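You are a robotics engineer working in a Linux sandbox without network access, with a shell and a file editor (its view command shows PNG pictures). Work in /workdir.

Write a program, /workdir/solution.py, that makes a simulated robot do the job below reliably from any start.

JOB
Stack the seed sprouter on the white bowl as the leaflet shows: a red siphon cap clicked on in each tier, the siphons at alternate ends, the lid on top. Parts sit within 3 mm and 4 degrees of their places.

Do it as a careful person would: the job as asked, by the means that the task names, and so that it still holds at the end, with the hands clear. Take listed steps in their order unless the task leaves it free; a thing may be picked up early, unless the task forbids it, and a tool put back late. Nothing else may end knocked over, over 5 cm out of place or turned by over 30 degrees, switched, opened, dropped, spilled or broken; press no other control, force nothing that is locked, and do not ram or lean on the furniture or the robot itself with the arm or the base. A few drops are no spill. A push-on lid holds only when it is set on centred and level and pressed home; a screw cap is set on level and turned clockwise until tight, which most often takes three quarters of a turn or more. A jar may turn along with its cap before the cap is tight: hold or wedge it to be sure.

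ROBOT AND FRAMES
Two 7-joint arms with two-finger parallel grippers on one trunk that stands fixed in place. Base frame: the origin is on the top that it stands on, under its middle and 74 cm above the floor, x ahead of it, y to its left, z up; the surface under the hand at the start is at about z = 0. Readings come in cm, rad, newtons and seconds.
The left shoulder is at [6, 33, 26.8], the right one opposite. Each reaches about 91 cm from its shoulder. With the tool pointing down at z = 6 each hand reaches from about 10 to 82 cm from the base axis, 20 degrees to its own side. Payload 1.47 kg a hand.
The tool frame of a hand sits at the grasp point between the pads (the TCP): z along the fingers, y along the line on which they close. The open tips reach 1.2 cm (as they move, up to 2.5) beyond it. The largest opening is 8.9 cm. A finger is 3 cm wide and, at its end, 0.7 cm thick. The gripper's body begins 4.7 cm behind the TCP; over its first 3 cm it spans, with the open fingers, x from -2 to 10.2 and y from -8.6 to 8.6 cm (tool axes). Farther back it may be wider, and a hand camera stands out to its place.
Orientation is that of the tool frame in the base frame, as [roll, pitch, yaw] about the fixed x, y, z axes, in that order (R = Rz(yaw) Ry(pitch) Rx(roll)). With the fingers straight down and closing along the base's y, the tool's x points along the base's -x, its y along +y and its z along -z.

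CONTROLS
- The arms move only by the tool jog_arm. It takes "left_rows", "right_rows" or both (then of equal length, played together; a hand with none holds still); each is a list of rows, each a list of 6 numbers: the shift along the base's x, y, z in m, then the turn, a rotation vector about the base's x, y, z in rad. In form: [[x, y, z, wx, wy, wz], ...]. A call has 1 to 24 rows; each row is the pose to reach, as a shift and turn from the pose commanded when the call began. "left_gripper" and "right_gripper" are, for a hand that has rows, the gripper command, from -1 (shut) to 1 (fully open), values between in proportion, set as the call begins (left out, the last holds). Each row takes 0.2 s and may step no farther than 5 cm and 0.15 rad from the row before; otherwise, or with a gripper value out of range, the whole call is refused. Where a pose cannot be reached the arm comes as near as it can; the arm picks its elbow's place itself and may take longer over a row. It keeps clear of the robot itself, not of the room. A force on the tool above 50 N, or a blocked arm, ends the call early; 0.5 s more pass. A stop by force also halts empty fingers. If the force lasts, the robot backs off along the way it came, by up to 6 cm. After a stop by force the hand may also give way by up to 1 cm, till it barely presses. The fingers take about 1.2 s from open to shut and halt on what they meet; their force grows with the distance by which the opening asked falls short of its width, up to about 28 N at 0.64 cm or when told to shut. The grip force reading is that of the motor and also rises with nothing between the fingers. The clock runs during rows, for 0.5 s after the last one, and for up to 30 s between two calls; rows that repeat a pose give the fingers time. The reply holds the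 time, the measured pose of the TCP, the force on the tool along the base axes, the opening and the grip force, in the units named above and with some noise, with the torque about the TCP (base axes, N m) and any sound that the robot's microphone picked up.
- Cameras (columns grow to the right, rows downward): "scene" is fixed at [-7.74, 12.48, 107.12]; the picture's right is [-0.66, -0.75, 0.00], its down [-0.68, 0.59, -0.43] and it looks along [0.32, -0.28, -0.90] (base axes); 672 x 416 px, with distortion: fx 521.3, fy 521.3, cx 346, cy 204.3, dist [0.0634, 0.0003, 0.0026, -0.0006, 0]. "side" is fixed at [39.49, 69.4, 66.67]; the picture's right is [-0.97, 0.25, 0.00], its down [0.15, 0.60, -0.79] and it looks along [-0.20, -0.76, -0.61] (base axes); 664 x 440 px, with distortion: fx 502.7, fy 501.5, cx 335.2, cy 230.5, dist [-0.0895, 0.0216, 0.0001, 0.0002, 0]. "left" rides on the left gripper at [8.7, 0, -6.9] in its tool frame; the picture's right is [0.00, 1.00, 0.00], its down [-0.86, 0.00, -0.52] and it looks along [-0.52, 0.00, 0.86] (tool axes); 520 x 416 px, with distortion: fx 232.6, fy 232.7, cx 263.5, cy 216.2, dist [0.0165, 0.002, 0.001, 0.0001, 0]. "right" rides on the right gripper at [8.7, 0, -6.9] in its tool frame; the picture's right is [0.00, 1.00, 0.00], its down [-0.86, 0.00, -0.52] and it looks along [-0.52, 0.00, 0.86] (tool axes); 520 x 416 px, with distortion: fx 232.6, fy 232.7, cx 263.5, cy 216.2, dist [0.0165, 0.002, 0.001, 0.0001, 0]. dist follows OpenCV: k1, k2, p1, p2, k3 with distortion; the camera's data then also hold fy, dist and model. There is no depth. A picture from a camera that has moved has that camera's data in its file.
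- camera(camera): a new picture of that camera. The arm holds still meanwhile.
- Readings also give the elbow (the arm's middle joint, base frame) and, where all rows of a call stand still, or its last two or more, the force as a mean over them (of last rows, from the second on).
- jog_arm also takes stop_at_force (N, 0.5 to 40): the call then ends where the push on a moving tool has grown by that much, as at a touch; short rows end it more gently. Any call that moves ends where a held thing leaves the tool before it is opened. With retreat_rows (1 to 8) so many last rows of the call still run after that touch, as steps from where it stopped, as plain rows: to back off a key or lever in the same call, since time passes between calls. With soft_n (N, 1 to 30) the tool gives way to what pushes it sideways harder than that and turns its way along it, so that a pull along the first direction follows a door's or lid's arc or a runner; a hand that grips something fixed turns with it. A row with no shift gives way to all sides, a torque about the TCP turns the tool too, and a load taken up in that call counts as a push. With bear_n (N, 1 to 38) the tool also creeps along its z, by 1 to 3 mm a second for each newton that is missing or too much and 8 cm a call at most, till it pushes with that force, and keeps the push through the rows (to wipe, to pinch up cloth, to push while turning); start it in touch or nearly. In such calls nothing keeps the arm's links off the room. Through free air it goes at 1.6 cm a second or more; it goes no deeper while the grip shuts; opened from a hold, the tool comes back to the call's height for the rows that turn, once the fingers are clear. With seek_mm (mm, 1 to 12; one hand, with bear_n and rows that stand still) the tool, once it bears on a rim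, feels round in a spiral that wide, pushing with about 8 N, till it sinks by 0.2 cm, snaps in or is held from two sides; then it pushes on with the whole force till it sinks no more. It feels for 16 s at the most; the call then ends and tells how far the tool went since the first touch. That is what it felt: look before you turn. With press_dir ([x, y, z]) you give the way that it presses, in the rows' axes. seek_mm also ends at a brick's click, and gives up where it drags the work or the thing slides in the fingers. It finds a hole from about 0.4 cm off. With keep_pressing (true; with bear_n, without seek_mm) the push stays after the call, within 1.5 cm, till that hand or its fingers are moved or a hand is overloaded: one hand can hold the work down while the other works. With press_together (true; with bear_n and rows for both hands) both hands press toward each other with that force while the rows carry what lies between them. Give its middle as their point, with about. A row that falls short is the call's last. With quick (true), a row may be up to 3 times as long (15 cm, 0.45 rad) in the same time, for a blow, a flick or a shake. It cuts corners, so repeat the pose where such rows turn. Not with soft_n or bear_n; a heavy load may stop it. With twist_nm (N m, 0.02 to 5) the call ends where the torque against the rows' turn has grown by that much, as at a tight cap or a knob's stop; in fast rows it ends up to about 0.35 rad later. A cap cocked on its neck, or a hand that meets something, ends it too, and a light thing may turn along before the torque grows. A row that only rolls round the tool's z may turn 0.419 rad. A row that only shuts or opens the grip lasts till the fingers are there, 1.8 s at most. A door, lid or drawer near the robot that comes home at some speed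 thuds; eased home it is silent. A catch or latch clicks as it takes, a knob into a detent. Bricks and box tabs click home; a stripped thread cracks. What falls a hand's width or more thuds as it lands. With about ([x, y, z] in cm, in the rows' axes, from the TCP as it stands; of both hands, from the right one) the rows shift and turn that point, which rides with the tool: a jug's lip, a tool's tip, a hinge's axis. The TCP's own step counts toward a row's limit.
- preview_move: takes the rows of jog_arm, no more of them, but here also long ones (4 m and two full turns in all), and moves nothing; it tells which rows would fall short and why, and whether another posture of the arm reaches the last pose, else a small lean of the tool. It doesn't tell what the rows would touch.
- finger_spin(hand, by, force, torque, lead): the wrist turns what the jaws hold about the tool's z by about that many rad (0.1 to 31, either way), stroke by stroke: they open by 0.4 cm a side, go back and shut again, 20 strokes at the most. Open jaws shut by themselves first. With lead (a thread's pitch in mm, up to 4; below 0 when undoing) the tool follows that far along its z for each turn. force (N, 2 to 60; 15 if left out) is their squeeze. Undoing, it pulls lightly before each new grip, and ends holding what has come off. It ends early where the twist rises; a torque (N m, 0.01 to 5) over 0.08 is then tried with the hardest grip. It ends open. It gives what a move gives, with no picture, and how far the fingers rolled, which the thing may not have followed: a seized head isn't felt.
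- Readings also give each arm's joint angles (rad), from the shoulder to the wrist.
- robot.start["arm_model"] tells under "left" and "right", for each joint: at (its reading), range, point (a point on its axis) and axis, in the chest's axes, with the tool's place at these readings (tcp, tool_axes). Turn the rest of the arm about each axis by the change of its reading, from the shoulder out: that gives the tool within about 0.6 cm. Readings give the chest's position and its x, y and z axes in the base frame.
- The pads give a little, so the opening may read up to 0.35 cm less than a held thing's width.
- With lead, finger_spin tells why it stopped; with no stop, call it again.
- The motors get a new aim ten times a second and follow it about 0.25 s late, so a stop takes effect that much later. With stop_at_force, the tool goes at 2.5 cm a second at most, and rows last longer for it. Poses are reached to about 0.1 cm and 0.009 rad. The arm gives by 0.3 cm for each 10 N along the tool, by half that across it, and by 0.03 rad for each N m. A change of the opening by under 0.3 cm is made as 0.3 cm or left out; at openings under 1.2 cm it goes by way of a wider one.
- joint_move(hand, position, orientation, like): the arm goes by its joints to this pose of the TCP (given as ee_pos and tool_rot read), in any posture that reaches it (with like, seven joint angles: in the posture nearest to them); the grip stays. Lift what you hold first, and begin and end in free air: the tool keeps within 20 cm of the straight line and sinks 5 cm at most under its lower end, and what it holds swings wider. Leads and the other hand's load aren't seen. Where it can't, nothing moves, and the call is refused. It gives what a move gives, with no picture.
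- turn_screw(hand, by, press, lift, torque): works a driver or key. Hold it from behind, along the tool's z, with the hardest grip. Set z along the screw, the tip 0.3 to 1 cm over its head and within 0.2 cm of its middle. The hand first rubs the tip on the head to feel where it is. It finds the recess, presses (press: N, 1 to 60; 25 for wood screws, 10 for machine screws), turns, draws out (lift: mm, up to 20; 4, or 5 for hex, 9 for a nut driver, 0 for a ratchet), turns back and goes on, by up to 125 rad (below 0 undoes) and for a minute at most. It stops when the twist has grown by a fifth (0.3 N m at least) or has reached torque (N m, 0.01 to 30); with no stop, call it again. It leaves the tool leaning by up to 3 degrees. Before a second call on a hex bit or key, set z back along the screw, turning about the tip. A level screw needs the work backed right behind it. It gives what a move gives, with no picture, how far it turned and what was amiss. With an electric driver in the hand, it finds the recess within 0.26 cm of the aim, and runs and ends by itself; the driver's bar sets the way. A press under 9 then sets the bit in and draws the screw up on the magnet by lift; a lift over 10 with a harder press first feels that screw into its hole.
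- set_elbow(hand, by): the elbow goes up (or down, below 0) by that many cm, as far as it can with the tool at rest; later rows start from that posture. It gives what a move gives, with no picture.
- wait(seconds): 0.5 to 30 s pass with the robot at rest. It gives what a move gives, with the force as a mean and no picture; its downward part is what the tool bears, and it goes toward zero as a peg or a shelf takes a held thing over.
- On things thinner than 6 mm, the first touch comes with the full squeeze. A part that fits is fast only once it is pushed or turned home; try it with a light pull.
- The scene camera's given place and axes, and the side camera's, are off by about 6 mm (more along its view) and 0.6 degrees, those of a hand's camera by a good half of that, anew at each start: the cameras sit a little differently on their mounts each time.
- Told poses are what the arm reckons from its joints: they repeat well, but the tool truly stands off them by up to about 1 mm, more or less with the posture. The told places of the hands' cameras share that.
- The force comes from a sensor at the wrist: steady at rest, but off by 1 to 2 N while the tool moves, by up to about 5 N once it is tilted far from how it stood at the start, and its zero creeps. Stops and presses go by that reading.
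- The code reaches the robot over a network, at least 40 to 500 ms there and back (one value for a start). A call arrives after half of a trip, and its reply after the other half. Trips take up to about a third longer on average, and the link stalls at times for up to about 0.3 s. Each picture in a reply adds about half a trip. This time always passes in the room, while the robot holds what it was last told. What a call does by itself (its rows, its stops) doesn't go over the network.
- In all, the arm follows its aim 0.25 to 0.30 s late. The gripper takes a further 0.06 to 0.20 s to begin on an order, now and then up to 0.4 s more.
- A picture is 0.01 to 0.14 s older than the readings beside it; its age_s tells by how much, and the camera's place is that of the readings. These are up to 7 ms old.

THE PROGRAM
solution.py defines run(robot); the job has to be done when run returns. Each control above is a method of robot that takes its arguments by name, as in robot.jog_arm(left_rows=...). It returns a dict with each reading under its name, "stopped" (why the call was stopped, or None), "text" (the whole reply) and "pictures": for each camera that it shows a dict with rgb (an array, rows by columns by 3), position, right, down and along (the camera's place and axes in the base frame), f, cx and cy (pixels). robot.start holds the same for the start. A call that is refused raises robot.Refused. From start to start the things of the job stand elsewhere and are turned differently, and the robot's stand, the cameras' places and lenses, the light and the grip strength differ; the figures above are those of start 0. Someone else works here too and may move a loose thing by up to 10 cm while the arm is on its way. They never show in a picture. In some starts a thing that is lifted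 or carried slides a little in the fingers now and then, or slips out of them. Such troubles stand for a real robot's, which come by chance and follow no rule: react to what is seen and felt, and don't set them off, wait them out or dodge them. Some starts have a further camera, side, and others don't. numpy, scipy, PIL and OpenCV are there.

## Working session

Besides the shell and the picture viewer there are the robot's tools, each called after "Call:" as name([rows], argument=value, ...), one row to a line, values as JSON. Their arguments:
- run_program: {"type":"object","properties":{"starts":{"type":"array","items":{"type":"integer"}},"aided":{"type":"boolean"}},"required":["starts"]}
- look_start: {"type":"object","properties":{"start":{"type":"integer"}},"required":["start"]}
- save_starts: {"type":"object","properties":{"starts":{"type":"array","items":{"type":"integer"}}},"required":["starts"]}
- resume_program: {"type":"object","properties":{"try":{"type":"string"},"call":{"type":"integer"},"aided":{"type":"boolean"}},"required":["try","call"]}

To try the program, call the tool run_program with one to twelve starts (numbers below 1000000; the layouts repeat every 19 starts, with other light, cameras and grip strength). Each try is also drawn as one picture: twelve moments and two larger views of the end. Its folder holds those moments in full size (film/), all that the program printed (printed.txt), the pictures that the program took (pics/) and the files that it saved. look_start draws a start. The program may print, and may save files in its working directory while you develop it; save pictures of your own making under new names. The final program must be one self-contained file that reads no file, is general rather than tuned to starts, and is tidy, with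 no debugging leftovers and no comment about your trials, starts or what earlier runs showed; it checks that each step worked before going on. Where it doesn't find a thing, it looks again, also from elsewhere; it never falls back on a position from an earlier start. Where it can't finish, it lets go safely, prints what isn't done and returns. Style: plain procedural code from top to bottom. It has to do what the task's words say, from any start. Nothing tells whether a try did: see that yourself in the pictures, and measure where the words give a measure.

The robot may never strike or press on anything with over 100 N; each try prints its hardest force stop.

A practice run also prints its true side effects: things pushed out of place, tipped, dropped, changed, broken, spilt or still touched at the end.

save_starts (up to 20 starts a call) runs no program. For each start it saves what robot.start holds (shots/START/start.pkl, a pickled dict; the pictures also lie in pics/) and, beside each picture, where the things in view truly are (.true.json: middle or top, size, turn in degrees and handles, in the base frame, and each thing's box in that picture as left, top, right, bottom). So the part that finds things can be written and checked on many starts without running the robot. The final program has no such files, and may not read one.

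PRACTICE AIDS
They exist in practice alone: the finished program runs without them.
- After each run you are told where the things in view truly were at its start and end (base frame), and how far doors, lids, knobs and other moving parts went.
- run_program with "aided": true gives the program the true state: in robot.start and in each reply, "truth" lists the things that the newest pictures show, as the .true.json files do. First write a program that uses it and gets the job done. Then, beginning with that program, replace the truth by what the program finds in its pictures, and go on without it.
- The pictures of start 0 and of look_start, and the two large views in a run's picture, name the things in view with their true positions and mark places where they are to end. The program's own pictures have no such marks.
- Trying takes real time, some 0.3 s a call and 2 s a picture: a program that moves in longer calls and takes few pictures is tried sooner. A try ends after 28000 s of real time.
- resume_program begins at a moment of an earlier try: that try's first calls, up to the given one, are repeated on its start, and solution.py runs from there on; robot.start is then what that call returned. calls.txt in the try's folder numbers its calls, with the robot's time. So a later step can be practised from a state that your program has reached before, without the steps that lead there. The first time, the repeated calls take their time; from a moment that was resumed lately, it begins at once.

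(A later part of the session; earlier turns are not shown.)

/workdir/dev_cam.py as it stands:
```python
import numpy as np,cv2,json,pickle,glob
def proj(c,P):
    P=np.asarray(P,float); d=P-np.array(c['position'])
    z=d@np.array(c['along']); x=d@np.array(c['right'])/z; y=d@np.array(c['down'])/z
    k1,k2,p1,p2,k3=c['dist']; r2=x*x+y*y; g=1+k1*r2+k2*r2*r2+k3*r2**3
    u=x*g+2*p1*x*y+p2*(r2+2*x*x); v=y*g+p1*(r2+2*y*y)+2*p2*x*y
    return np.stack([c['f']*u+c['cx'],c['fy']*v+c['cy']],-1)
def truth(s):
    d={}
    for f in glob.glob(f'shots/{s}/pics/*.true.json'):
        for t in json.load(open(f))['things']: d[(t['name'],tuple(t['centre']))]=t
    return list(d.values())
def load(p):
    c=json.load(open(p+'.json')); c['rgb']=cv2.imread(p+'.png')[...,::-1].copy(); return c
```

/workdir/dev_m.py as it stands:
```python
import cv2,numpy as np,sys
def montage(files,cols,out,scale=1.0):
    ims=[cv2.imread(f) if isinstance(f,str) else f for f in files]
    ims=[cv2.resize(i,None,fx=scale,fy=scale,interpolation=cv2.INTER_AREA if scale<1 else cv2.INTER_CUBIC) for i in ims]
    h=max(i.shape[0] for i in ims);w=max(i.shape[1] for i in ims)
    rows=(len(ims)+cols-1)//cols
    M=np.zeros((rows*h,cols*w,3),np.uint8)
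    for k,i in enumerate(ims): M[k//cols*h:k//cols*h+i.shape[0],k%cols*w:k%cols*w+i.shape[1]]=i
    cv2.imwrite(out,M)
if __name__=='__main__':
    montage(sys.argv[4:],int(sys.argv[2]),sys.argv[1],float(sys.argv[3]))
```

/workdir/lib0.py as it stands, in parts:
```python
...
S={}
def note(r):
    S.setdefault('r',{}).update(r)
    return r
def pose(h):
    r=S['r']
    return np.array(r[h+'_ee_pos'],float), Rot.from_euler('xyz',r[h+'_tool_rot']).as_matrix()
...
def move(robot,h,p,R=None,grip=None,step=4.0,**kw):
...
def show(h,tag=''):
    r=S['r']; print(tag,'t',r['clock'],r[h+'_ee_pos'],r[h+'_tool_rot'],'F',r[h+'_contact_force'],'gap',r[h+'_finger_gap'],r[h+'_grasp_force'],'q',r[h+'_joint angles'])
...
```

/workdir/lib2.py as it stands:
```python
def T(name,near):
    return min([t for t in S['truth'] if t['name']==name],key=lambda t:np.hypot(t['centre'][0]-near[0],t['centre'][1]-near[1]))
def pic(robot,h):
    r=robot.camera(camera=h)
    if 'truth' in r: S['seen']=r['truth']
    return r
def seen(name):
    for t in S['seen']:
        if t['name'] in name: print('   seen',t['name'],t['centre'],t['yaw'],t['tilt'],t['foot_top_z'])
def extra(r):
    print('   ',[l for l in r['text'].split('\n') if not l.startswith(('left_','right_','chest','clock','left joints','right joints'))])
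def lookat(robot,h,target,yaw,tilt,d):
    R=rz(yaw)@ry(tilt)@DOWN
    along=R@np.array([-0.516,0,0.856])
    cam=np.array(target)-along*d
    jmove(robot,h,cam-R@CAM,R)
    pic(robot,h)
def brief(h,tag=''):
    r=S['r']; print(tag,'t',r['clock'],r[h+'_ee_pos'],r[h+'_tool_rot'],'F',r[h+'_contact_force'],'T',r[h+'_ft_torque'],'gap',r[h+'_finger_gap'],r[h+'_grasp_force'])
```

Call:
run_program(starts=[1], aided=true)

```text
start 1: the program ran to its end; ended at 58 s after 42 calls; force stops 0; side effects: none; picture: runs/008_start1/film.png
truly, at the start (base frame, cm): drip bowl middle [32.2, 5.1, 2.4], turned -122.0 degrees; sprouting tier middle [34.6, 23.4, 2.9], turned -3.0 degrees; sprouting tier middle [35.3, 36.6, 2.9], turned -3.0 degrees; sprouting tier middle [34.9, -12.8, 2.9], turned 0.0 degrees; sprouter lid middle [40.2, -32.6, 2.3], turned 108.0 degrees; siphon cap middle [22.9, -10.1, 1.8], turned -130.0 degrees; siphon cap middle [22.7, -19.4, 2.0], turned -90.0 degrees; siphon cap middle [26.9, -23.8, 1.8], turned -1.0 degrees; siphon board middle [31.9, -19.4, 0.5], turned -90.0 degrees; tray board middle [35.0, 30.0, 0.5], turned -93.0 degrees; sprouter leaflet middle [57.8, 2.5, 13.3], turned -88.0 degrees
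truly, at the end (base frame, cm): drip bowl middle [32.2, 5.1, 2.4], turned -122.0 degrees; sprouting tier middle [34.6, 23.4, 2.9], turned -3.0 degrees; sprouting tier middle [35.3, 36.6, 2.9], turned -3.0 degrees; sprouting tier middle [34.9, -12.7, 2.9], turned 0.0 degrees; sprouter lid middle [40.2, -32.6, 2.3], turned 108.0 degrees; siphon cap middle [23.0, -10.3, 1.7], turned -64.0 degrees; siphon cap middle [39.7, -12.7, 2.8], turned -90.0 degrees; siphon cap middle [26.9, -24.0, 1.7], turned -94.0 degrees; siphon board middle [31.9, -19.4, 0.5], turned -90.0 degrees; sprouter leaflet middle [57.8, 2.5, 13.3], turned -88.0 degrees; tray board middle [35.0, 30.0, 0.5], turned -93.0 degrees
.1] T [0.03, 0.01, 0.01] gap 1.68 27.9
5.15 t 41.3 [39.76, -12.76, 5.21] [3.129, 0.005, 0.0] F [-0.1, -0.3, 0.1] T [0.04, -0.01, 0.01] gap 1.68 27.5
5.0 t 42.6 [39.79, -12.74, 5.2] [3.129, 0.005, 0.0] F [-0.3, -0.1, 2.4] T [0.03, -0.06, 0.01] gap 1.68 28.3
4.85 t 44.0 [39.79, -12.73, 5.18] [3.131, 0.004, 0.0] F [-0.6, -0.6, 6.9] T [-0.01, 0.0, 0.0] gap 1.68 28.1
4.7 t 45.4 [39.8, -12.72, 5.18] [3.131, 0.004, 0.0] F [-1.4, -1.0, 9.2] T [-0.05, 0.02, 0.01] gap 1.68 27.9
4.55 t 46.7 [39.82, -12.74, 5.17] [3.131, 0.004, 0.0] F [-2.2, -1.8, 11.8] T [-0.01, 0.03, 0.0] gap 1.68 27.4
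4.4 t 48.1 [39.87, -12.71, 5.16] [3.131, 0.004, 0.0] F [-3.8, -2.7, 16.3] T [-0.04, 0.07, 0.0] gap 1.68 27.6
4.25 t 49.4 [39.89, -12.67, 5.17] [3.131, 0.0, 0.0] F [-3.2, -2.6, 18.0] T [-0.07, 0.07, 0.01] gap 1.68 28.0
4.1 t 50.8 [39.97, -12.64, 5.12] [3.133, 0.0, 0.0] F [-5.2, -2.3, 21.7] T [-0.02, 0.12, 0.0] gap 1.68 27.8
3.95 t 52.2 [40.03, -12.64, 5.03] [3.134, -0.002, 0.0] F [-4.3, -2.0, 21.0] T [-0.05, 0.05, 0.0] gap 1.68 27.3
   seen sprouting tier [34.6, 23.4, 2.9] -3.0 0 [0.9, 4.9]
   seen sprouting tier [35.3, 36.6, 2.9] -3.0 0 [0.9, 4.9]
   seen sprouting tier [35.2, -12.6, 2.9] 1.0 0 [0.9, 4.9]
   seen siphon cap [23.0, -10.3, 1.7] -64.0 90 [0.7, 2.7]
   seen siphon cap [40.0, -12.6, 2.8] -90.0 1 [1.7, 3.9]
   seen siphon cap [26.9, -24.0, 1.7] -94.0 90 [0.7, 2.7]
pull t 53.9 [39.71, -12.87, 5.22] [3.129, 0.005, 0.0] F [-0.3, -0.1, -0.9] T [0.02, -0.06, 0.0] gap 1.68 28.1
    ['stops so far: 1']
   seen sprouting tier [34.6, 23.4, 2.9] -3.0 0 [0.9, 4.9]
   seen sprouting tier [35.3, 36.6, 2.9] -3.0 0 [0.9, 4.9]
   seen sprouting tier [34.9, -12.8, 3.1] 0.0 0 [1.0, 5.1]
   seen siphon cap [23.0, -10.3, 1.7] -64.0 90 [0.7, 2.7]
   seen siphon cap [39.7, -12.8, 3.0] -90.0 1 [1.9, 4.1]
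   seen siphon cap [26.9, -24.0, 1.7] -94.0 90 [0.7, 2.7]
back t 55.5 [39.75, -12.75, 5.06] [3.131, 0.004, 0.0] F [-0.2, -0.3, 0.5] T [0.1, -0.08, 0.0] gap 1.68 27.4
    ['stops so far: 1', "stopped in row 1 (right hand): the force on the tool changed by as much as was asked; the commanded pose now lies on the row's line, as far along as the tool got"]
   seen sprouting tier [34.6, 23.4, 2.9] -3.0 0 [0.9, 4.9]
   seen sprouting tier [35.3, 36.6, 2.9] -3.0 0 [0.9, 4.9]
   seen sprouting tier [34.9, -12.7, 2.9] 0.0 0 [0.9, 4.9]
   seen siphon cap [23.0, -10.3, 1.7] -64.0 90 [0.7, 2.7]
   seen siphon cap [39.7, -12.7, 2.8] -90.0 0 [1.7, 3.9]
   seen siphon cap [26.9, -24.0, 1.7] -94.0 90 [0.7, 2.7]
```

```bash
cd /workdir; cat runs/008_start1/printed.txt | cut -c1-170 | grep -v "tier \[3[45].[36]"
```

```text
stopped (right hand): the arm was blocked; the commanded pose is now the measured one
down t 17.7 [22.6, -19.47, 4.28] [3.129, 0.005, 0.0] F [-0.2, -0.1, 0.1] T [0.02, -0.01, 0.0] gap 3.15 0.1
pinch t 19.4 [22.65, -19.46, 4.33] [3.129, 0.005, 0.0] F [-0.1, -0.2, 0.5] T [0.02, -0.02, -0.01] gap 1.68 27.9
   seen siphon cap [22.9, -10.3, 1.7] -64.0 90 [0.7, 2.8]
   seen siphon cap [22.7, -19.4, 2.0] -90.0 0 [0.9, 3.1]
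   seen siphon cap [26.9, -24.1, 1.7] -98.0 89 [0.6, 2.8]
   seen siphon cap [22.9, -10.3, 1.7] -64.0 90 [0.7, 2.7]
   seen siphon cap [22.8, -19.3, 7.7] -90.0 0 [6.6, 8.8]
   seen siphon cap [26.9, -24.0, 1.7] -94.0 90 [0.7, 2.7]
   seen siphon cap [22.9, -10.3, 1.7] -64.0 90 [0.7, 2.7]
   seen siphon cap [39.7, -12.7, 4.7] -90.0 0 [3.6, 5.8]
   seen siphon cap [26.9, -24.0, 1.7] -94.0 90 [0.7, 2.7]
6.8 t 26.3 [39.75, -12.8, 6.93] [3.129, 0.005, 0.0] F [0.0, 0.0, 0.0] T [0.0, 0.02, 0.0] gap 1.68 27.6
6.65 t 27.6 [39.74, -12.79, 6.74] [3.129, 0.005, 0.0] F [-0.2, -0.3, 0.0] T [0.04, -0.03, 0.01] gap 1.68 28.0
6.5 t 29.0 [39.74, -12.79, 6.62] [3.129, 0.005, 0.0] F [-0.2, -0.3, 0.1] T [0.05, -0.02, 0.01] gap 1.68 27.8
6.35 t 30.4 [39.73, -12.8, 6.39] [3.129, 0.005, 0.0] F [-0.3, -0.2, 0.4] T [0.03, -0.04, 0.01] gap 1.68 27.6
6.2 t 31.7 [39.73, -12.79, 6.3] [3.129, 0.005, 0.0] F [0.1, 0.0, 0.2] T [-0.01, 0.02, 0.0] gap 1.68 27.6
6.05 t 33.1 [39.75, -12.79, 6.18] [3.129, 0.005, 0.0] F [0.0, -0.3, 0.5] T [0.04, 0.02, 0.02] gap 1.68 27.5
5.9 t 34.5 [39.75, -12.78, 5.96] [3.129, 0.005, 0.0] F [0.0, -0.5, 0.3] T [0.06, 0.02, 0.0] gap 1.68 27.9
5.75 t 35.8 [39.77, -12.78, 5.85] [3.129, 0.005, 0.0] F [-0.4, -0.1, 0.2] T [0.02, -0.06, 0.01] gap 1.68 27.9
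5.6 t 37.2 [39.78, -12.76, 5.65] [3.129, 0.005, 0.0] F [-0.2, -0.1, 0.5] T [0.01, -0.02, 0.01] gap 1.68 28.0
5.45 t 38.5 [39.76, -12.79, 5.54] [3.129, 0.005, 0.0] F [-0.2, -0.2, 0.3] T [0.01, -0.02, 0.01] gap 1.68 28.3
5.3 t 39.9 [39.75, -12.78, 5.43] [3.129, 0.005, 0.0] F [0.0, -0.2, 0.1] T [0.03, 0.01, 0.01] gap 1.68 27.9
5.15 t 41.3 [39.76, -12.76, 5.21] [3.129, 0.005, 0.0] F [-0.1, -0.3, 0.1] T [0.04, -0.01, 0.01] gap 1.68 27.5
5.0 t 42.6 [39.79, -12.74, 5.2] [3.129, 0.005, 0.0] F [-0.3, -0.1, 2.4] T [0.03, -0.06, 0.01] gap 1.68 28.3
4.85 t 44.0 [39.79, -12.73, 5.18] [3.131, 0.004, 0.0] F [-0.6, -0.6, 6.9] T [-0.01, 0.0, 0.0] gap 1.68 28.1
4.7 t 45.4 [39.8, -12.72, 5.18] [3.131, 0.004, 0.0] F [-1.4, -1.0, 9.2] T [-0.05, 0.02, 0.01] gap 1.68 27.9
4.55 t 46.7 [39.82, -12.74, 5.17] [3.131, 0.004, 0.0] F [-2.2, -1.8, 11.8] T [-0.01, 0.03, 0.0] gap 1.68 27.4
4.4 t 48.1 [39.87, -12.71, 5.16] [3.131, 0.004, 0.0] F [-3.8, -2.7, 16.3] T [-0.04, 0.07, 0.0] gap 1.68 27.6
4.25 t 49.4 [39.89, -12.67, 5.17] [3.131, 0.0, 0.0] F [-3.2, -2.6, 18.0] T [-0.07, 0.07, 0.01] gap 1.68 28.0
4.1 t 50.8 [39.97, -12.64, 5.12] [3.133, 0.0, 0.0] F [-5.2, -2.3, 21.7] T [-0.02, 0.12, 0.0] gap 1.68 27.8
3.95 t 52.2 [40.03, -12.64, 5.03] [3.134, -0.002, 0.0] F [-4.3, -2.0, 21.0] T [-0.05, 0.05, 0.0] gap 1.68 27.3
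   seen sprouting tier [35.2, -12.6, 2.9] 1.0 0 [0.9, 4.9]
   seen siphon cap [23.0, -10.3, 1.7] -64.0 90 [0.7, 2.7]
   seen siphon cap [40.0, -12.6, 2.8] -90.0 1 [1.7, 3.9]
   seen siphon cap [26.9, -24.0, 1.7] -94.0 90 [0.7, 2.7]
pull t 53.9 [39.71, -12.87, 5.22] [3.129, 0.005, 0.0] F [-0.3, -0.1, -0.9] T [0.02, -0.06, 0.0] gap 1.68 28.1
    ['stops so far: 1']
   seen sprouting tier [34.9, -12.8, 3.1] 0.0 0 [1.0, 5.1]
   seen siphon cap [23.0, -10.3, 1.7] -64.0 90 [0.7, 2.7]
   seen siphon cap [39.7, -12.8, 3.0] -90.0 1 [1.9, 4.1]
   seen siphon cap [26.9, -24.0, 1.7] -94.0 90 [0.7, 2.7]
back t 55.5 [39.75, -12.75, 5.06] [3.131, 0.004, 0.0] F [-0.2, -0.3, 0.5] T [0.1, -0.08, 0.0] gap 1.68 27.4
    ['stops so far: 1', "stopped in row 1 (right hand): the force on the tool changed by as much as was asked; the commanded pose now lies on the row's line, as far along
   seen sprouting tier [34.9, -12.7, 2.9] 0.0 0 [0.9, 4.9]
   seen siphon cap [23.0, -10.3, 1.7] -64.0 90 [0.7, 2.7]
   seen siphon cap [39.7, -12.7, 2.8] -90.0 0 [1.7, 3.9]
   seen siphon cap [26.9, -24.0, 1.7] -94.0 90 [0.7, 2.7]
```

```bash
cd /workdir; head -32 runs/008_start1/calls.txt | tr '\n' ';'; cat > ex6.py <<'E'
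def run(robot):
    note(robot.start); h='right'; show(h)
    print({k:v for k,v in robot.start.items() if k not in('pictures','text','arm_model','truth')}.keys())
    for f in (2,4,6,9,12,16,20):
        r=note(robot.jog_arm(right_rows=[[0]*6]*8,bear_n=f)); brief(h,'bear %d'%f); extra(r); print([k for k in r if not k.startswith(('left_','right_'))])
        z=pose(h)[0][2]
        move(robot,h,pose(h)[0]*[1,1,0]+[0,0,5.2]); 
        r=move(robot,h,pose(h)[0]*[1,1,0]+[0,0,5.7]); brief(h,' pull'); extra(r); pic(robot,h)
        print([ (t['centre'],t['tilt']) for t in S['seen'] if t['name']=='sprouting tier' and t['centre'][1]<0])
        move(robot,h,pose(h)[0]*[1,1,0]+[0,0,5.25]); 
E
cat lib0.py lib1.py lib2.py ex6.py > solution.py
```

```text
1 5.7 s joint_move;2 10.0 s joint_move;3 11.8 s jog_arm;4 13.4 s joint_move;5 13.6 s camera;6 17.7 s jog_arm;7 17.9 s camera;8 19.4 s jog_arm;9 19.7 s camera;10 20.9 s jog_arm;11 21.2 s camera;12 23.2 s jog_arm;13 23.5 s camera;14 24.6 s jog_arm;15 24.8 s camera;16 26.3 s jog_arm;17 27.6 s jog_arm;18 29.0 s jog_arm;19 30.4 s jog_arm;20 31.7 s jog_arm;21 33.1 s jog_arm;22 34.5 s jog_arm;23 35.8 s jog_arm;24 37.2 s jog_arm;25 38.5 s jog_arm;26 39.9 s jog_arm;27 41.3 s jog_arm;28 42.6 s jog_arm;29 44.0 s jog_arm;30 45.4 s jog_arm;31 46.7 s jog_arm;32 48.1 s jog_arm;
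```

Call:
resume_program(try="008_start1", call=26, aided=true)

```text
start 1: the program ran to its end; ended at 79 s after 35 calls; force stops 0; side effects: sp siphon is still touched; picture: runs/009_start1/film.png
truly, at the start (base frame, cm): drip bowl middle [32.2, 5.1, 2.4], turned -122.0 degrees; sprouting tier middle [34.6, 23.4, 2.9], turned -3.0 degrees; sprouting tier middle [35.3, 36.6, 2.9], turned -3.0 degrees; sprouting tier middle [34.9, -12.8, 2.9], turned 0.0 degrees; sprouter lid middle [40.2, -32.6, 2.3], turned 108.0 degrees; siphon cap middle [22.9, -10.1, 1.8], turned -130.0 degrees; siphon cap middle [22.7, -19.4, 2.0], turned -90.0 degrees; siphon cap middle [26.9, -23.8, 1.8], turned -1.0 degrees; siphon board middle [31.9, -19.4, 0.5], turned -90.0 degrees; tray board middle [35.0, 30.0, 0.5], turned -93.0 degrees; sprouter leaflet middle [57.8, 2.5, 13.3], turned -88.0 degrees
truly, at the end (base frame, cm): drip bowl middle [32.2, 5.1, 2.4], turned -122.0 degrees; sprouting tier middle [34.6, 23.4, 2.9], turned -3.0 degrees; sprouting tier middle [35.3, 36.6, 2.9], turned -3.0 degrees; sprouting tier middle [35.1, -12.6, 2.9], turned 0.0 degrees; sprouter lid middle [40.3, -32.6, 2.3], turned 108.0 degrees; siphon cap middle [23.0, -10.3, 1.7], turned -64.0 degrees; siphon cap middle [39.9, -12.6, 2.9], turned -90.0 degrees; siphon cap middle [26.9, -24.0, 1.7], turned -94.0 degrees; siphon board middle [32.0, -19.4, 0.5], turned -90.0 degrees; sprouter leaflet middle [57.8, 2.5, 13.3], turned -88.0 degrees; tray board middle [35.0, 30.0, 0.5], turned -93.0 degrees
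ght joints allow a turn about the tool's z of", 'chest position', 'chest axes', 'stops so far', 'truth', 'pictures']
 pull t 49.8 [39.75, -12.79, 5.6] [3.129, 0.005, 0.0] F [-0.2, 0.1, 0.2] T [-0.03, 0.0, 0.0] gap 1.68 28.0
    ['stops so far: 1']
[([34.9, -12.8, 2.9], 0)]
bear 6 t 53.5 [39.78, -12.75, 5.2] [3.131, 0.004, 0.0] F [-1.0, -0.7, 6.6] T [-0.06, 0.04, 0.01] gap 1.68 28.1
    ['stops so far: 1']
['stopped', 'text', 'clock', "right joints allow a turn about the tool's z of", 'chest position', 'chest axes', 'stops so far', 'truth', 'pictures']
 pull t 55.4 [39.67, -12.79, 5.39] [3.129, 0.005, 0.0] F [-0.3, -0.1, 0.1] T [0.01, -0.03, 0.01] gap 1.68 27.9
    ['stops so far: 1']
[([34.9, -12.7, 2.9], 0)]
bear 9 t 59.1 [39.8, -12.73, 5.19] [3.131, 0.004, 0.0] F [-2.3, -1.5, 9.1] T [-0.06, 0.02, -0.01] gap 1.68 28.1
    ['stops so far: 1']
['stopped', 'text', 'clock', "right joints allow a turn about the tool's z of", 'chest position', 'chest axes', 'stops so far', 'truth', 'pictures']
 pull t 61.1 [39.74, -12.86, 5.28] [3.129, 0.005, 0.0] F [-0.3, 0.0, -0.1] T [-0.01, -0.03, 0.0] gap 1.68 27.2
    ['stops so far: 1']
[([34.9, -12.8, 2.9], 0)]
bear 12 t 64.8 [39.89, -12.73, 5.18] [3.131, 0.004, 0.0] F [-2.7, -1.9, 11.2] T [-0.07, 0.04, 0.01] gap 1.68 28.3
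    ['stops so far: 1']
['stopped', 'text', 'clock', "right joints allow a turn about the tool's z of", 'chest position', 'chest axes', 'stops so far', 'truth', 'pictures']
 pull t 66.7 [39.76, -12.78, 5.22] [3.129, 0.004, 0.0] F [0.3, 0.0, 0.9] T [0.0, -0.04, 0.01] gap 1.68 28.0
    ['stops so far: 1']
[([35.0, -12.7, 2.9], 0)]
bear 16 t 70.3 [39.88, -12.7, 5.18] [3.133, 0.002, 0.0] F [-3.0, -1.4, 15.0] T [0.03, 0.11, 0.01] gap 1.68 27.6
    ['stops so far: 1']
['stopped', 'text', 'clock', "right joints allow a turn about the tool's z of", 'chest position', 'chest axes', 'stops so far', 'truth', 'pictures']
 pull t 72.3 [39.84, -12.71, 5.21] [3.131, 0.002, 0.0] F [0.6, -0.4, 4.7] T [0.02, 0.02, 0.01] gap 1.68 27.9
    ['stops so far: 1']
[([35.1, -12.6, 2.9], 0)]
bear 20 t 76.0 [39.97, -12.67, 5.13] [3.135, -0.002, 0.0] F [-4.1, -1.8, 20.9] T [-0.06, 0.14, 0.0] gap 1.68 28.4
    ['stops so far: 1']
['stopped', 'text', 'clock', "right joints allow a turn about the tool's z of", 'chest position', 'chest axes', 'stops so far', 'truth', 'pictures']
 pull t 77.9 [39.94, -12.71, 5.17] [3.135, -0.004, 0.0] F [1.2, 0.6, 7.5] T [0.06, -0.03, 0.0] gap 1.68 27.9
    ['stops so far: 1']
[([35.2, -12.6, 2.9], 0)]
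```

```bash
cd /workdir; cat > ex6.py <<'E'
def run(robot):
    note(robot.start); h='right'; show(h)
    for f in (6,9,12,15,18,21,25):
        r=note(robot.jog_arm(right_rows=[[0]*6]*8,bear_n=f)); brief(h,'bear %d'%f); extra(r)
        r=note(robot.jog_arm(right_rows=[[0,0,0.0003*f+0.005,0,0,0]]*3))
        brief(h,' pull'); extra(r); pic(robot,h)
        print([ (t['centre'],t['tilt']) for t in S['seen'] if t['name'] in('sprouting tier','siphon cap') and t['centre'][1]<0 and t['centre'][0]>33])
E
cat lib0.py lib1.py lib2.py ex6.py > solution.py
```

```text
(no output)
```

Call:
resume_program(try="008_start1", call=26, aided=true)

```text
start 1: the program ran to its end; ended at 69 s after 21 calls; force stops 0; side effects: sp siphon is still touched; picture: runs/010_start1/film.png
truly, at the start (base frame, cm): drip bowl middle [32.2, 5.1, 2.4], turned -122.0 degrees; sprouting tier middle [34.6, 23.4, 2.9], turned -3.0 degrees; sprouting tier middle [35.3, 36.6, 2.9], turned -3.0 degrees; sprouting tier middle [34.9, -12.8, 2.9], turned 0.0 degrees; sprouter lid middle [40.2, -32.6, 2.3], turned 108.0 degrees; siphon cap middle [22.9, -10.1, 1.8], turned -130.0 degrees; siphon cap middle [22.7, -19.4, 2.0], turned -90.0 degrees; siphon cap middle [26.9, -23.8, 1.8], turned -1.0 degrees; siphon board middle [31.9, -19.4, 0.5], turned -90.0 degrees; tray board middle [35.0, 30.0, 0.5], turned -93.0 degrees; sprouter leaflet middle [57.8, 2.5, 13.3], turned -88.0 degrees
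truly, at the end (base frame, cm): drip bowl middle [32.2, 5.1, 2.4], turned -122.0 degrees; sprouting tier middle [34.6, 23.4, 2.9], turned -3.0 degrees; sprouting tier middle [35.3, 36.6, 2.9], turned -3.0 degrees; sprouting tier middle [34.7, -12.8, 3.0], turned 0.0 degrees; sprouter lid middle [40.3, -32.6, 2.3], turned 108.0 degrees; siphon cap middle [23.0, -10.3, 1.7], turned -64.0 degrees; siphon cap middle [39.5, -12.9, 2.9], turned -90.0 degrees; siphon cap middle [27.0, -24.0, 1.7], turned -94.0 degrees; siphon board middle [32.0, -19.3, 0.5], turned -90.0 degrees; sprouter leaflet middle [57.8, 2.5, 13.3], turned -88.0 degrees; tray board middle [35.0, 30.0, 0.5], turned -93.0 degrees
 t 39.9 [39.74, -12.79, 5.4] [3.129, 0.005, 0.0] F [0.0, -0.2, 0.1] gap 1.68 28.0 q [0.555, 0.086, -0.014, 2.515, -0.012, 0.552, 0.553]
bear 6 t 42.3 [39.81, -12.75, 5.19] [3.131, 0.003, 0.0] F [-1.2, -0.9, 7.0] T [-0.04, 0.01, 0.02] gap 1.68 27.9
    ['stops so far: 1']
 pull t 43.6 [39.71, -12.79, 5.61] [3.129, 0.005, 0.0] F [0.2, -0.1, 0.3] T [0.01, 0.04, 0.0] gap 1.68 28.4
    ['stops so far: 1']
[([34.9, -12.8, 2.9], 0), ([39.7, -12.7, 3.3], 0)]
bear 9 t 46.4 [39.78, -12.73, 5.18] [3.131, 0.003, 0.0] F [-2.0, -1.3, 9.1] T [-0.06, 0.03, 0.0] gap 1.68 28.4
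    ['stops so far: 1']
 pull t 47.7 [39.7, -12.84, 5.54] [3.129, 0.005, 0.0] F [-0.2, 0.1, 0.2] T [-0.02, -0.01, 0.0] gap 1.68 27.5
    ['stops so far: 1']
[([34.9, -12.8, 2.9], 0), ([39.7, -12.8, 3.3], 0)]
bear 12 t 50.5 [39.81, -12.77, 5.18] [3.131, 0.003, 0.0] F [-2.7, -1.8, 11.9] T [-0.08, 0.07, 0.0] gap 1.68 27.8
    ['stops so far: 1']
 pull t 51.8 [39.72, -12.81, 5.56] [3.129, 0.005, 0.0] F [-0.5, 0.0, 0.2] T [0.0, -0.07, -0.01] gap 1.68 27.8
    ['stops so far: 1']
[([34.9, -12.7, 2.9], 0), ([39.7, -12.7, 3.3], 0)]
bear 15 t 54.5 [39.88, -12.74, 5.17] [3.133, 0.002, 0.0] F [-4.1, -1.2, 13.9] T [-0.02, 0.05, 0.0] gap 1.68 28.7
    ['stops so far: 1']
 pull t 55.9 [39.71, -12.78, 5.5] [3.13, 0.005, 0.0] F [-0.3, -0.1, 0.0] T [0.01, -0.03, 0.0] gap 1.68 27.7
    ['stops so far: 1']
[([34.9, -12.7, 2.9], 0), ([39.7, -12.7, 3.2], 0)]
bear 18 t 58.6 [39.85, -12.74, 5.17] [3.133, 0.0, 0.0] F [-4.2, -2.5, 17.5] T [-0.13, 0.04, 0.01] gap 1.68 27.5
    ['stops so far: 1']
 pull t 60.0 [39.72, -12.9, 5.37] [3.129, 0.005, 0.0] F [-0.4, 0.3, -0.1] T [-0.06, -0.04, 0.0] gap 1.68 28.0
    ['stops so far: 1']
[([34.9, -12.8, 2.9], 0), ([39.7, -12.8, 3.1], 1)]
bear 21 t 62.7 [39.86, -12.78, 5.0] [3.131, 0.0, 0.0] F [-5.8, -3.8, 20.7] T [-0.13, 0.07, -0.01] gap 1.68 27.9
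    ['heard: snap', 'stops so far: 1']
 pull t 64.1 [39.61, -12.89, 5.2] [3.129, 0.004, 0.0] F [-0.3, -0.1, -0.8] T [0.02, -0.07, 0.0] gap 1.68 28.5
    ['stops so far: 1']
[([34.8, -12.7, 3.1], 0), ([39.6, -12.8, 3.0], 1)]
bear 25 t 66.8 [39.93, -12.71, 4.76] [3.133, -0.004, -0.001] F [-4.4, -3.9, 23.0] T [-0.08, 0.12, -0.01] gap 1.68 27.2
    ['stops so far: 1']
 pull t 68.2 [39.62, -12.95, 4.84] [3.13, 0.003, 0.0] F [0.1, 0.0, -0.8] T [-0.01, 0.0, 0.0] gap 1.68 28.1
    ['stops so far: 1']
[([34.7, -12.8, 3.0], 1), ([39.5, -12.9, 2.9], 1)]
```

```bash
cd /workdir; cat runs/010_start1/printed.txt | cut -c1-200 | head -24
```

```text
 t 39.9 [39.74, -12.79, 5.4] [3.129, 0.005, 0.0] F [0.0, -0.2, 0.1] gap 1.68 28.0 q [0.555, 0.086, -0.014, 2.515, -0.012, 0.552, 0.553]
bear 6 t 42.3 [39.81, -12.75, 5.19] [3.131, 0.003, 0.0] F [-1.2, -0.9, 7.0] T [-0.04, 0.01, 0.02] gap 1.68 27.9
    ['stops so far: 1']
 pull t 43.6 [39.71, -12.79, 5.61] [3.129, 0.005, 0.0] F [0.2, -0.1, 0.3] T [0.01, 0.04, 0.0] gap 1.68 28.4
    ['stops so far: 1']
[([34.9, -12.8, 2.9], 0), ([39.7, -12.7, 3.3], 0)]
bear 9 t 46.4 [39.78, -12.73, 5.18] [3.131, 0.003, 0.0] F [-2.0, -1.3, 9.1] T [-0.06, 0.03, 0.0] gap 1.68 28.4
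    ['stops so far: 1']
 pull t 47.7 [39.7, -12.84, 5.54] [3.129, 0.005, 0.0] F [-0.2, 0.1, 0.2] T [-0.02, -0.01, 0.0] gap 1.68 27.5
    ['stops so far: 1']
[([34.9, -12.8, 2.9], 0), ([39.7, -12.8, 3.3], 0)]
bear 12 t 50.5 [39.81, -12.77, 5.18] [3.131, 0.003, 0.0] F [-2.7, -1.8, 11.9] T [-0.08, 0.07, 0.0] gap 1.68 27.8
    ['stops so far: 1']
 pull t 51.8 [39.72, -12.81, 5.56] [3.129, 0.005, 0.0] F [-0.5, 0.0, 0.2] T [0.0, -0.07, -0.01] gap 1.68 27.8
    ['stops so far: 1']
[([34.9, -12.7, 2.9], 0), ([39.7, -12.7, 3.3], 0)]
bear 15 t 54.5 [39.88, -12.74, 5.17] [3.133, 0.002, 0.0] F [-4.1, -1.2, 13.9] T [-0.02, 0.05, 0.0] gap 1.68 28.7
    ['stops so far: 1']
 pull t 55.9 [39.71, -12.78, 5.5] [3.13, 0.005, 0.0] F [-0.3, -0.1, 0.0] T [0.01, -0.03, 0.0] gap 1.68 27.7
    ['stops so far: 1']
[([34.9, -12.7, 2.9], 0), ([39.7, -12.7, 3.2], 0)]
bear 18 t 58.6 [39.85, -12.74, 5.17] [3.133, 0.0, 0.0] F [-4.2, -2.5, 17.5] T [-0.13, 0.04, 0.01] gap 1.68 27.5
    ['stops so far: 1']
 pull t 60.0 [39.72, -12.9, 5.37] [3.129, 0.005, 0.0] F [-0.4, 0.3, -0.1] T [-0.06, -0.04, 0.0] gap 1.68 28.0
```

```bash
cd /workdir; cat > dev_sph.py <<'E'
import sys
from dev_cam import *
from dev_m import montage
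from scipy.spatial.transform import Rotation as Rot
SIGN={'left':-1.0,'right':1.0}
BASE={'left':np.array([6.,33,26.8]),'right':np.array([6.,-33,26.8])}
LINK=np.array([[0,0,0],[0,0,0],[0,0,29.3],[5.25,0,0],[-7.75,0,34.25],[0,0,0],[-7.6,0,9.7]])
def frames(h,q):
    R=np.eye(3);p=BASE[h];F=[]
    for i in range(7):
        p=p+R@LINK[i]; R=R@(Rot.from_euler('z',q[i]*SIGN[h]) if i%2==0 else Rot.from_euler('y',q[i])).as_matrix(); F.append((p,R))
    return F
B=[(0,0,0,-22,4.8),(0,0,0,-15,4.6),(0,0,0,-8,4.8),(0,0,0,0,5),
(1,0,7,0,4.6),(1,0,7,6,4.3),(1,0,6.5,11,4.6),(1,0,0,11,4.8),(1,0,0,18,4.6),
(2,1,0,-6,4.8),(2,5.25,0,0,4.6),
(3,0,-6,0,4.3),(3,-4,-6,3,4.2),(3,-7.75,-4,7,4.4),(3,-7.75,0,8,4.3),(3,-7.75,0,14,4),
(4,0,0,-15,4),(4,0,2.5,-10,3.5),(4,0,5,-5,3.2),(4,0,5,0,3.6),
(5,0,0,0,3.8),(5,-7.6,0,-1,4.2),(5,-7.6,0,5,4)]
ims=[]
for s,cam in eval(sys.argv[1]):
    st=pickle.load(open(f'shots/{s}/start.pkl','rb')); c=st['pictures'][cam]
    im=cv2.resize(c['rgb'][...,::-1].copy(),None,fx=1.4,fy=1.4)
    for h in SIGN:
        F=frames(h,st[h+'_joint angles'])
        for i,x,y,z,r in B:
            P=F[i][0]+F[i][1]@[x,y*(SIGN[h] if len(sys.argv)>2 else 1),z]; d=(P-c['position'])@c['along']
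            if d>10:
                u=proj(c,P)*1.4
                if abs(u).max()<2000: cv2.circle(im,(int(u[0]),int(u[1])),int(1.4*c['f']*r/d),[(255,0,0),(0,0,255),(0,160,0),(255,0,255),(0,200,255),(255,255,0)][i],1)
    ims.append(im)
montage(ims,2,'v/a.png')
E
python3 dev_sph.py "[(1,'scene'),(4,'scene'),(7,'side'),(9,'side')]"
```

```text
(no output)
```

View /workdir/v/a.png

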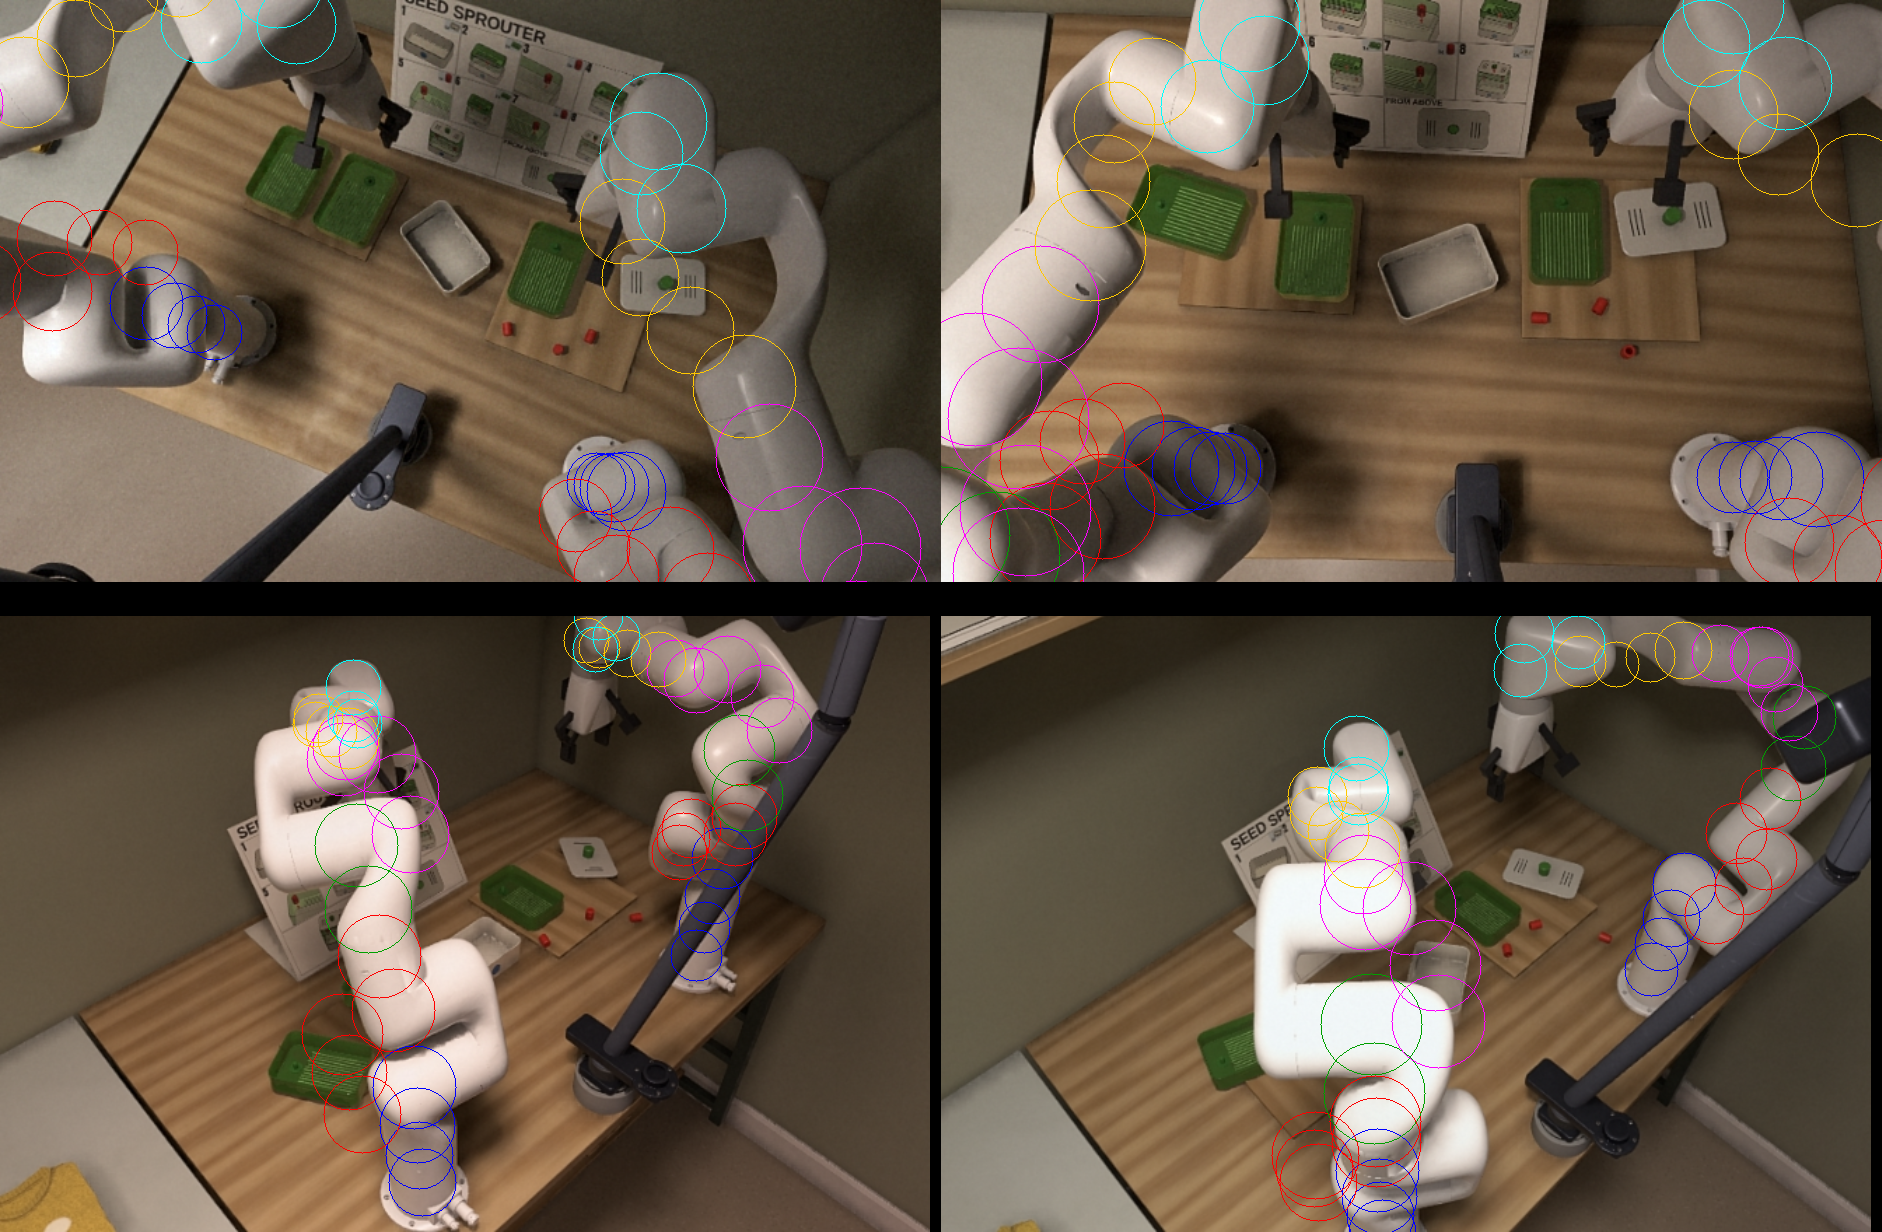

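```bash
cd /workdir; python3 - <<'E'
import re
s=open('dev_sph.py').read()
a=s.index('B=[(0,0,0,-22'); b=s.index('ims=[]')
s=s[:a]+'''B=[(0,0,0,-22,4.8),(0,0,0,-15,4.6),(0,0,0,-8,4.8),(0,0,0,0,5),
(1,0,7.5,0,5),(1,0,7.5,6,4.6),(1,0,7.5,12,5),(1,0,0,12,5),(1,0,0,18,4.6),
(2,2,0,-6,5),(2,5.25,0,0,5),
(3,0,-7.5,0,4.8),(3,-7.75,-7.5,7.75,4.8),(3,-7.75,0,8,4.8),(3,-7.75,0,14,4.2),
(4,0,0,-15,4.2),(4,0,-3,-10,3.6),(4,0,-7,-5,3.4),(4,0,-7,0,4),
(5,0,0,0,4.2),(5,-7.6,0,-3,4.6),(5,-7.6,0,4,4.2)]
'''+s[b:]
open('dev_sph.py','w').write(s)
E
python3 dev_sph.py "[(1,'scene'),(4,'scene'),(7,'side'),(9,'side')]" m
```

```text
(no output)
```

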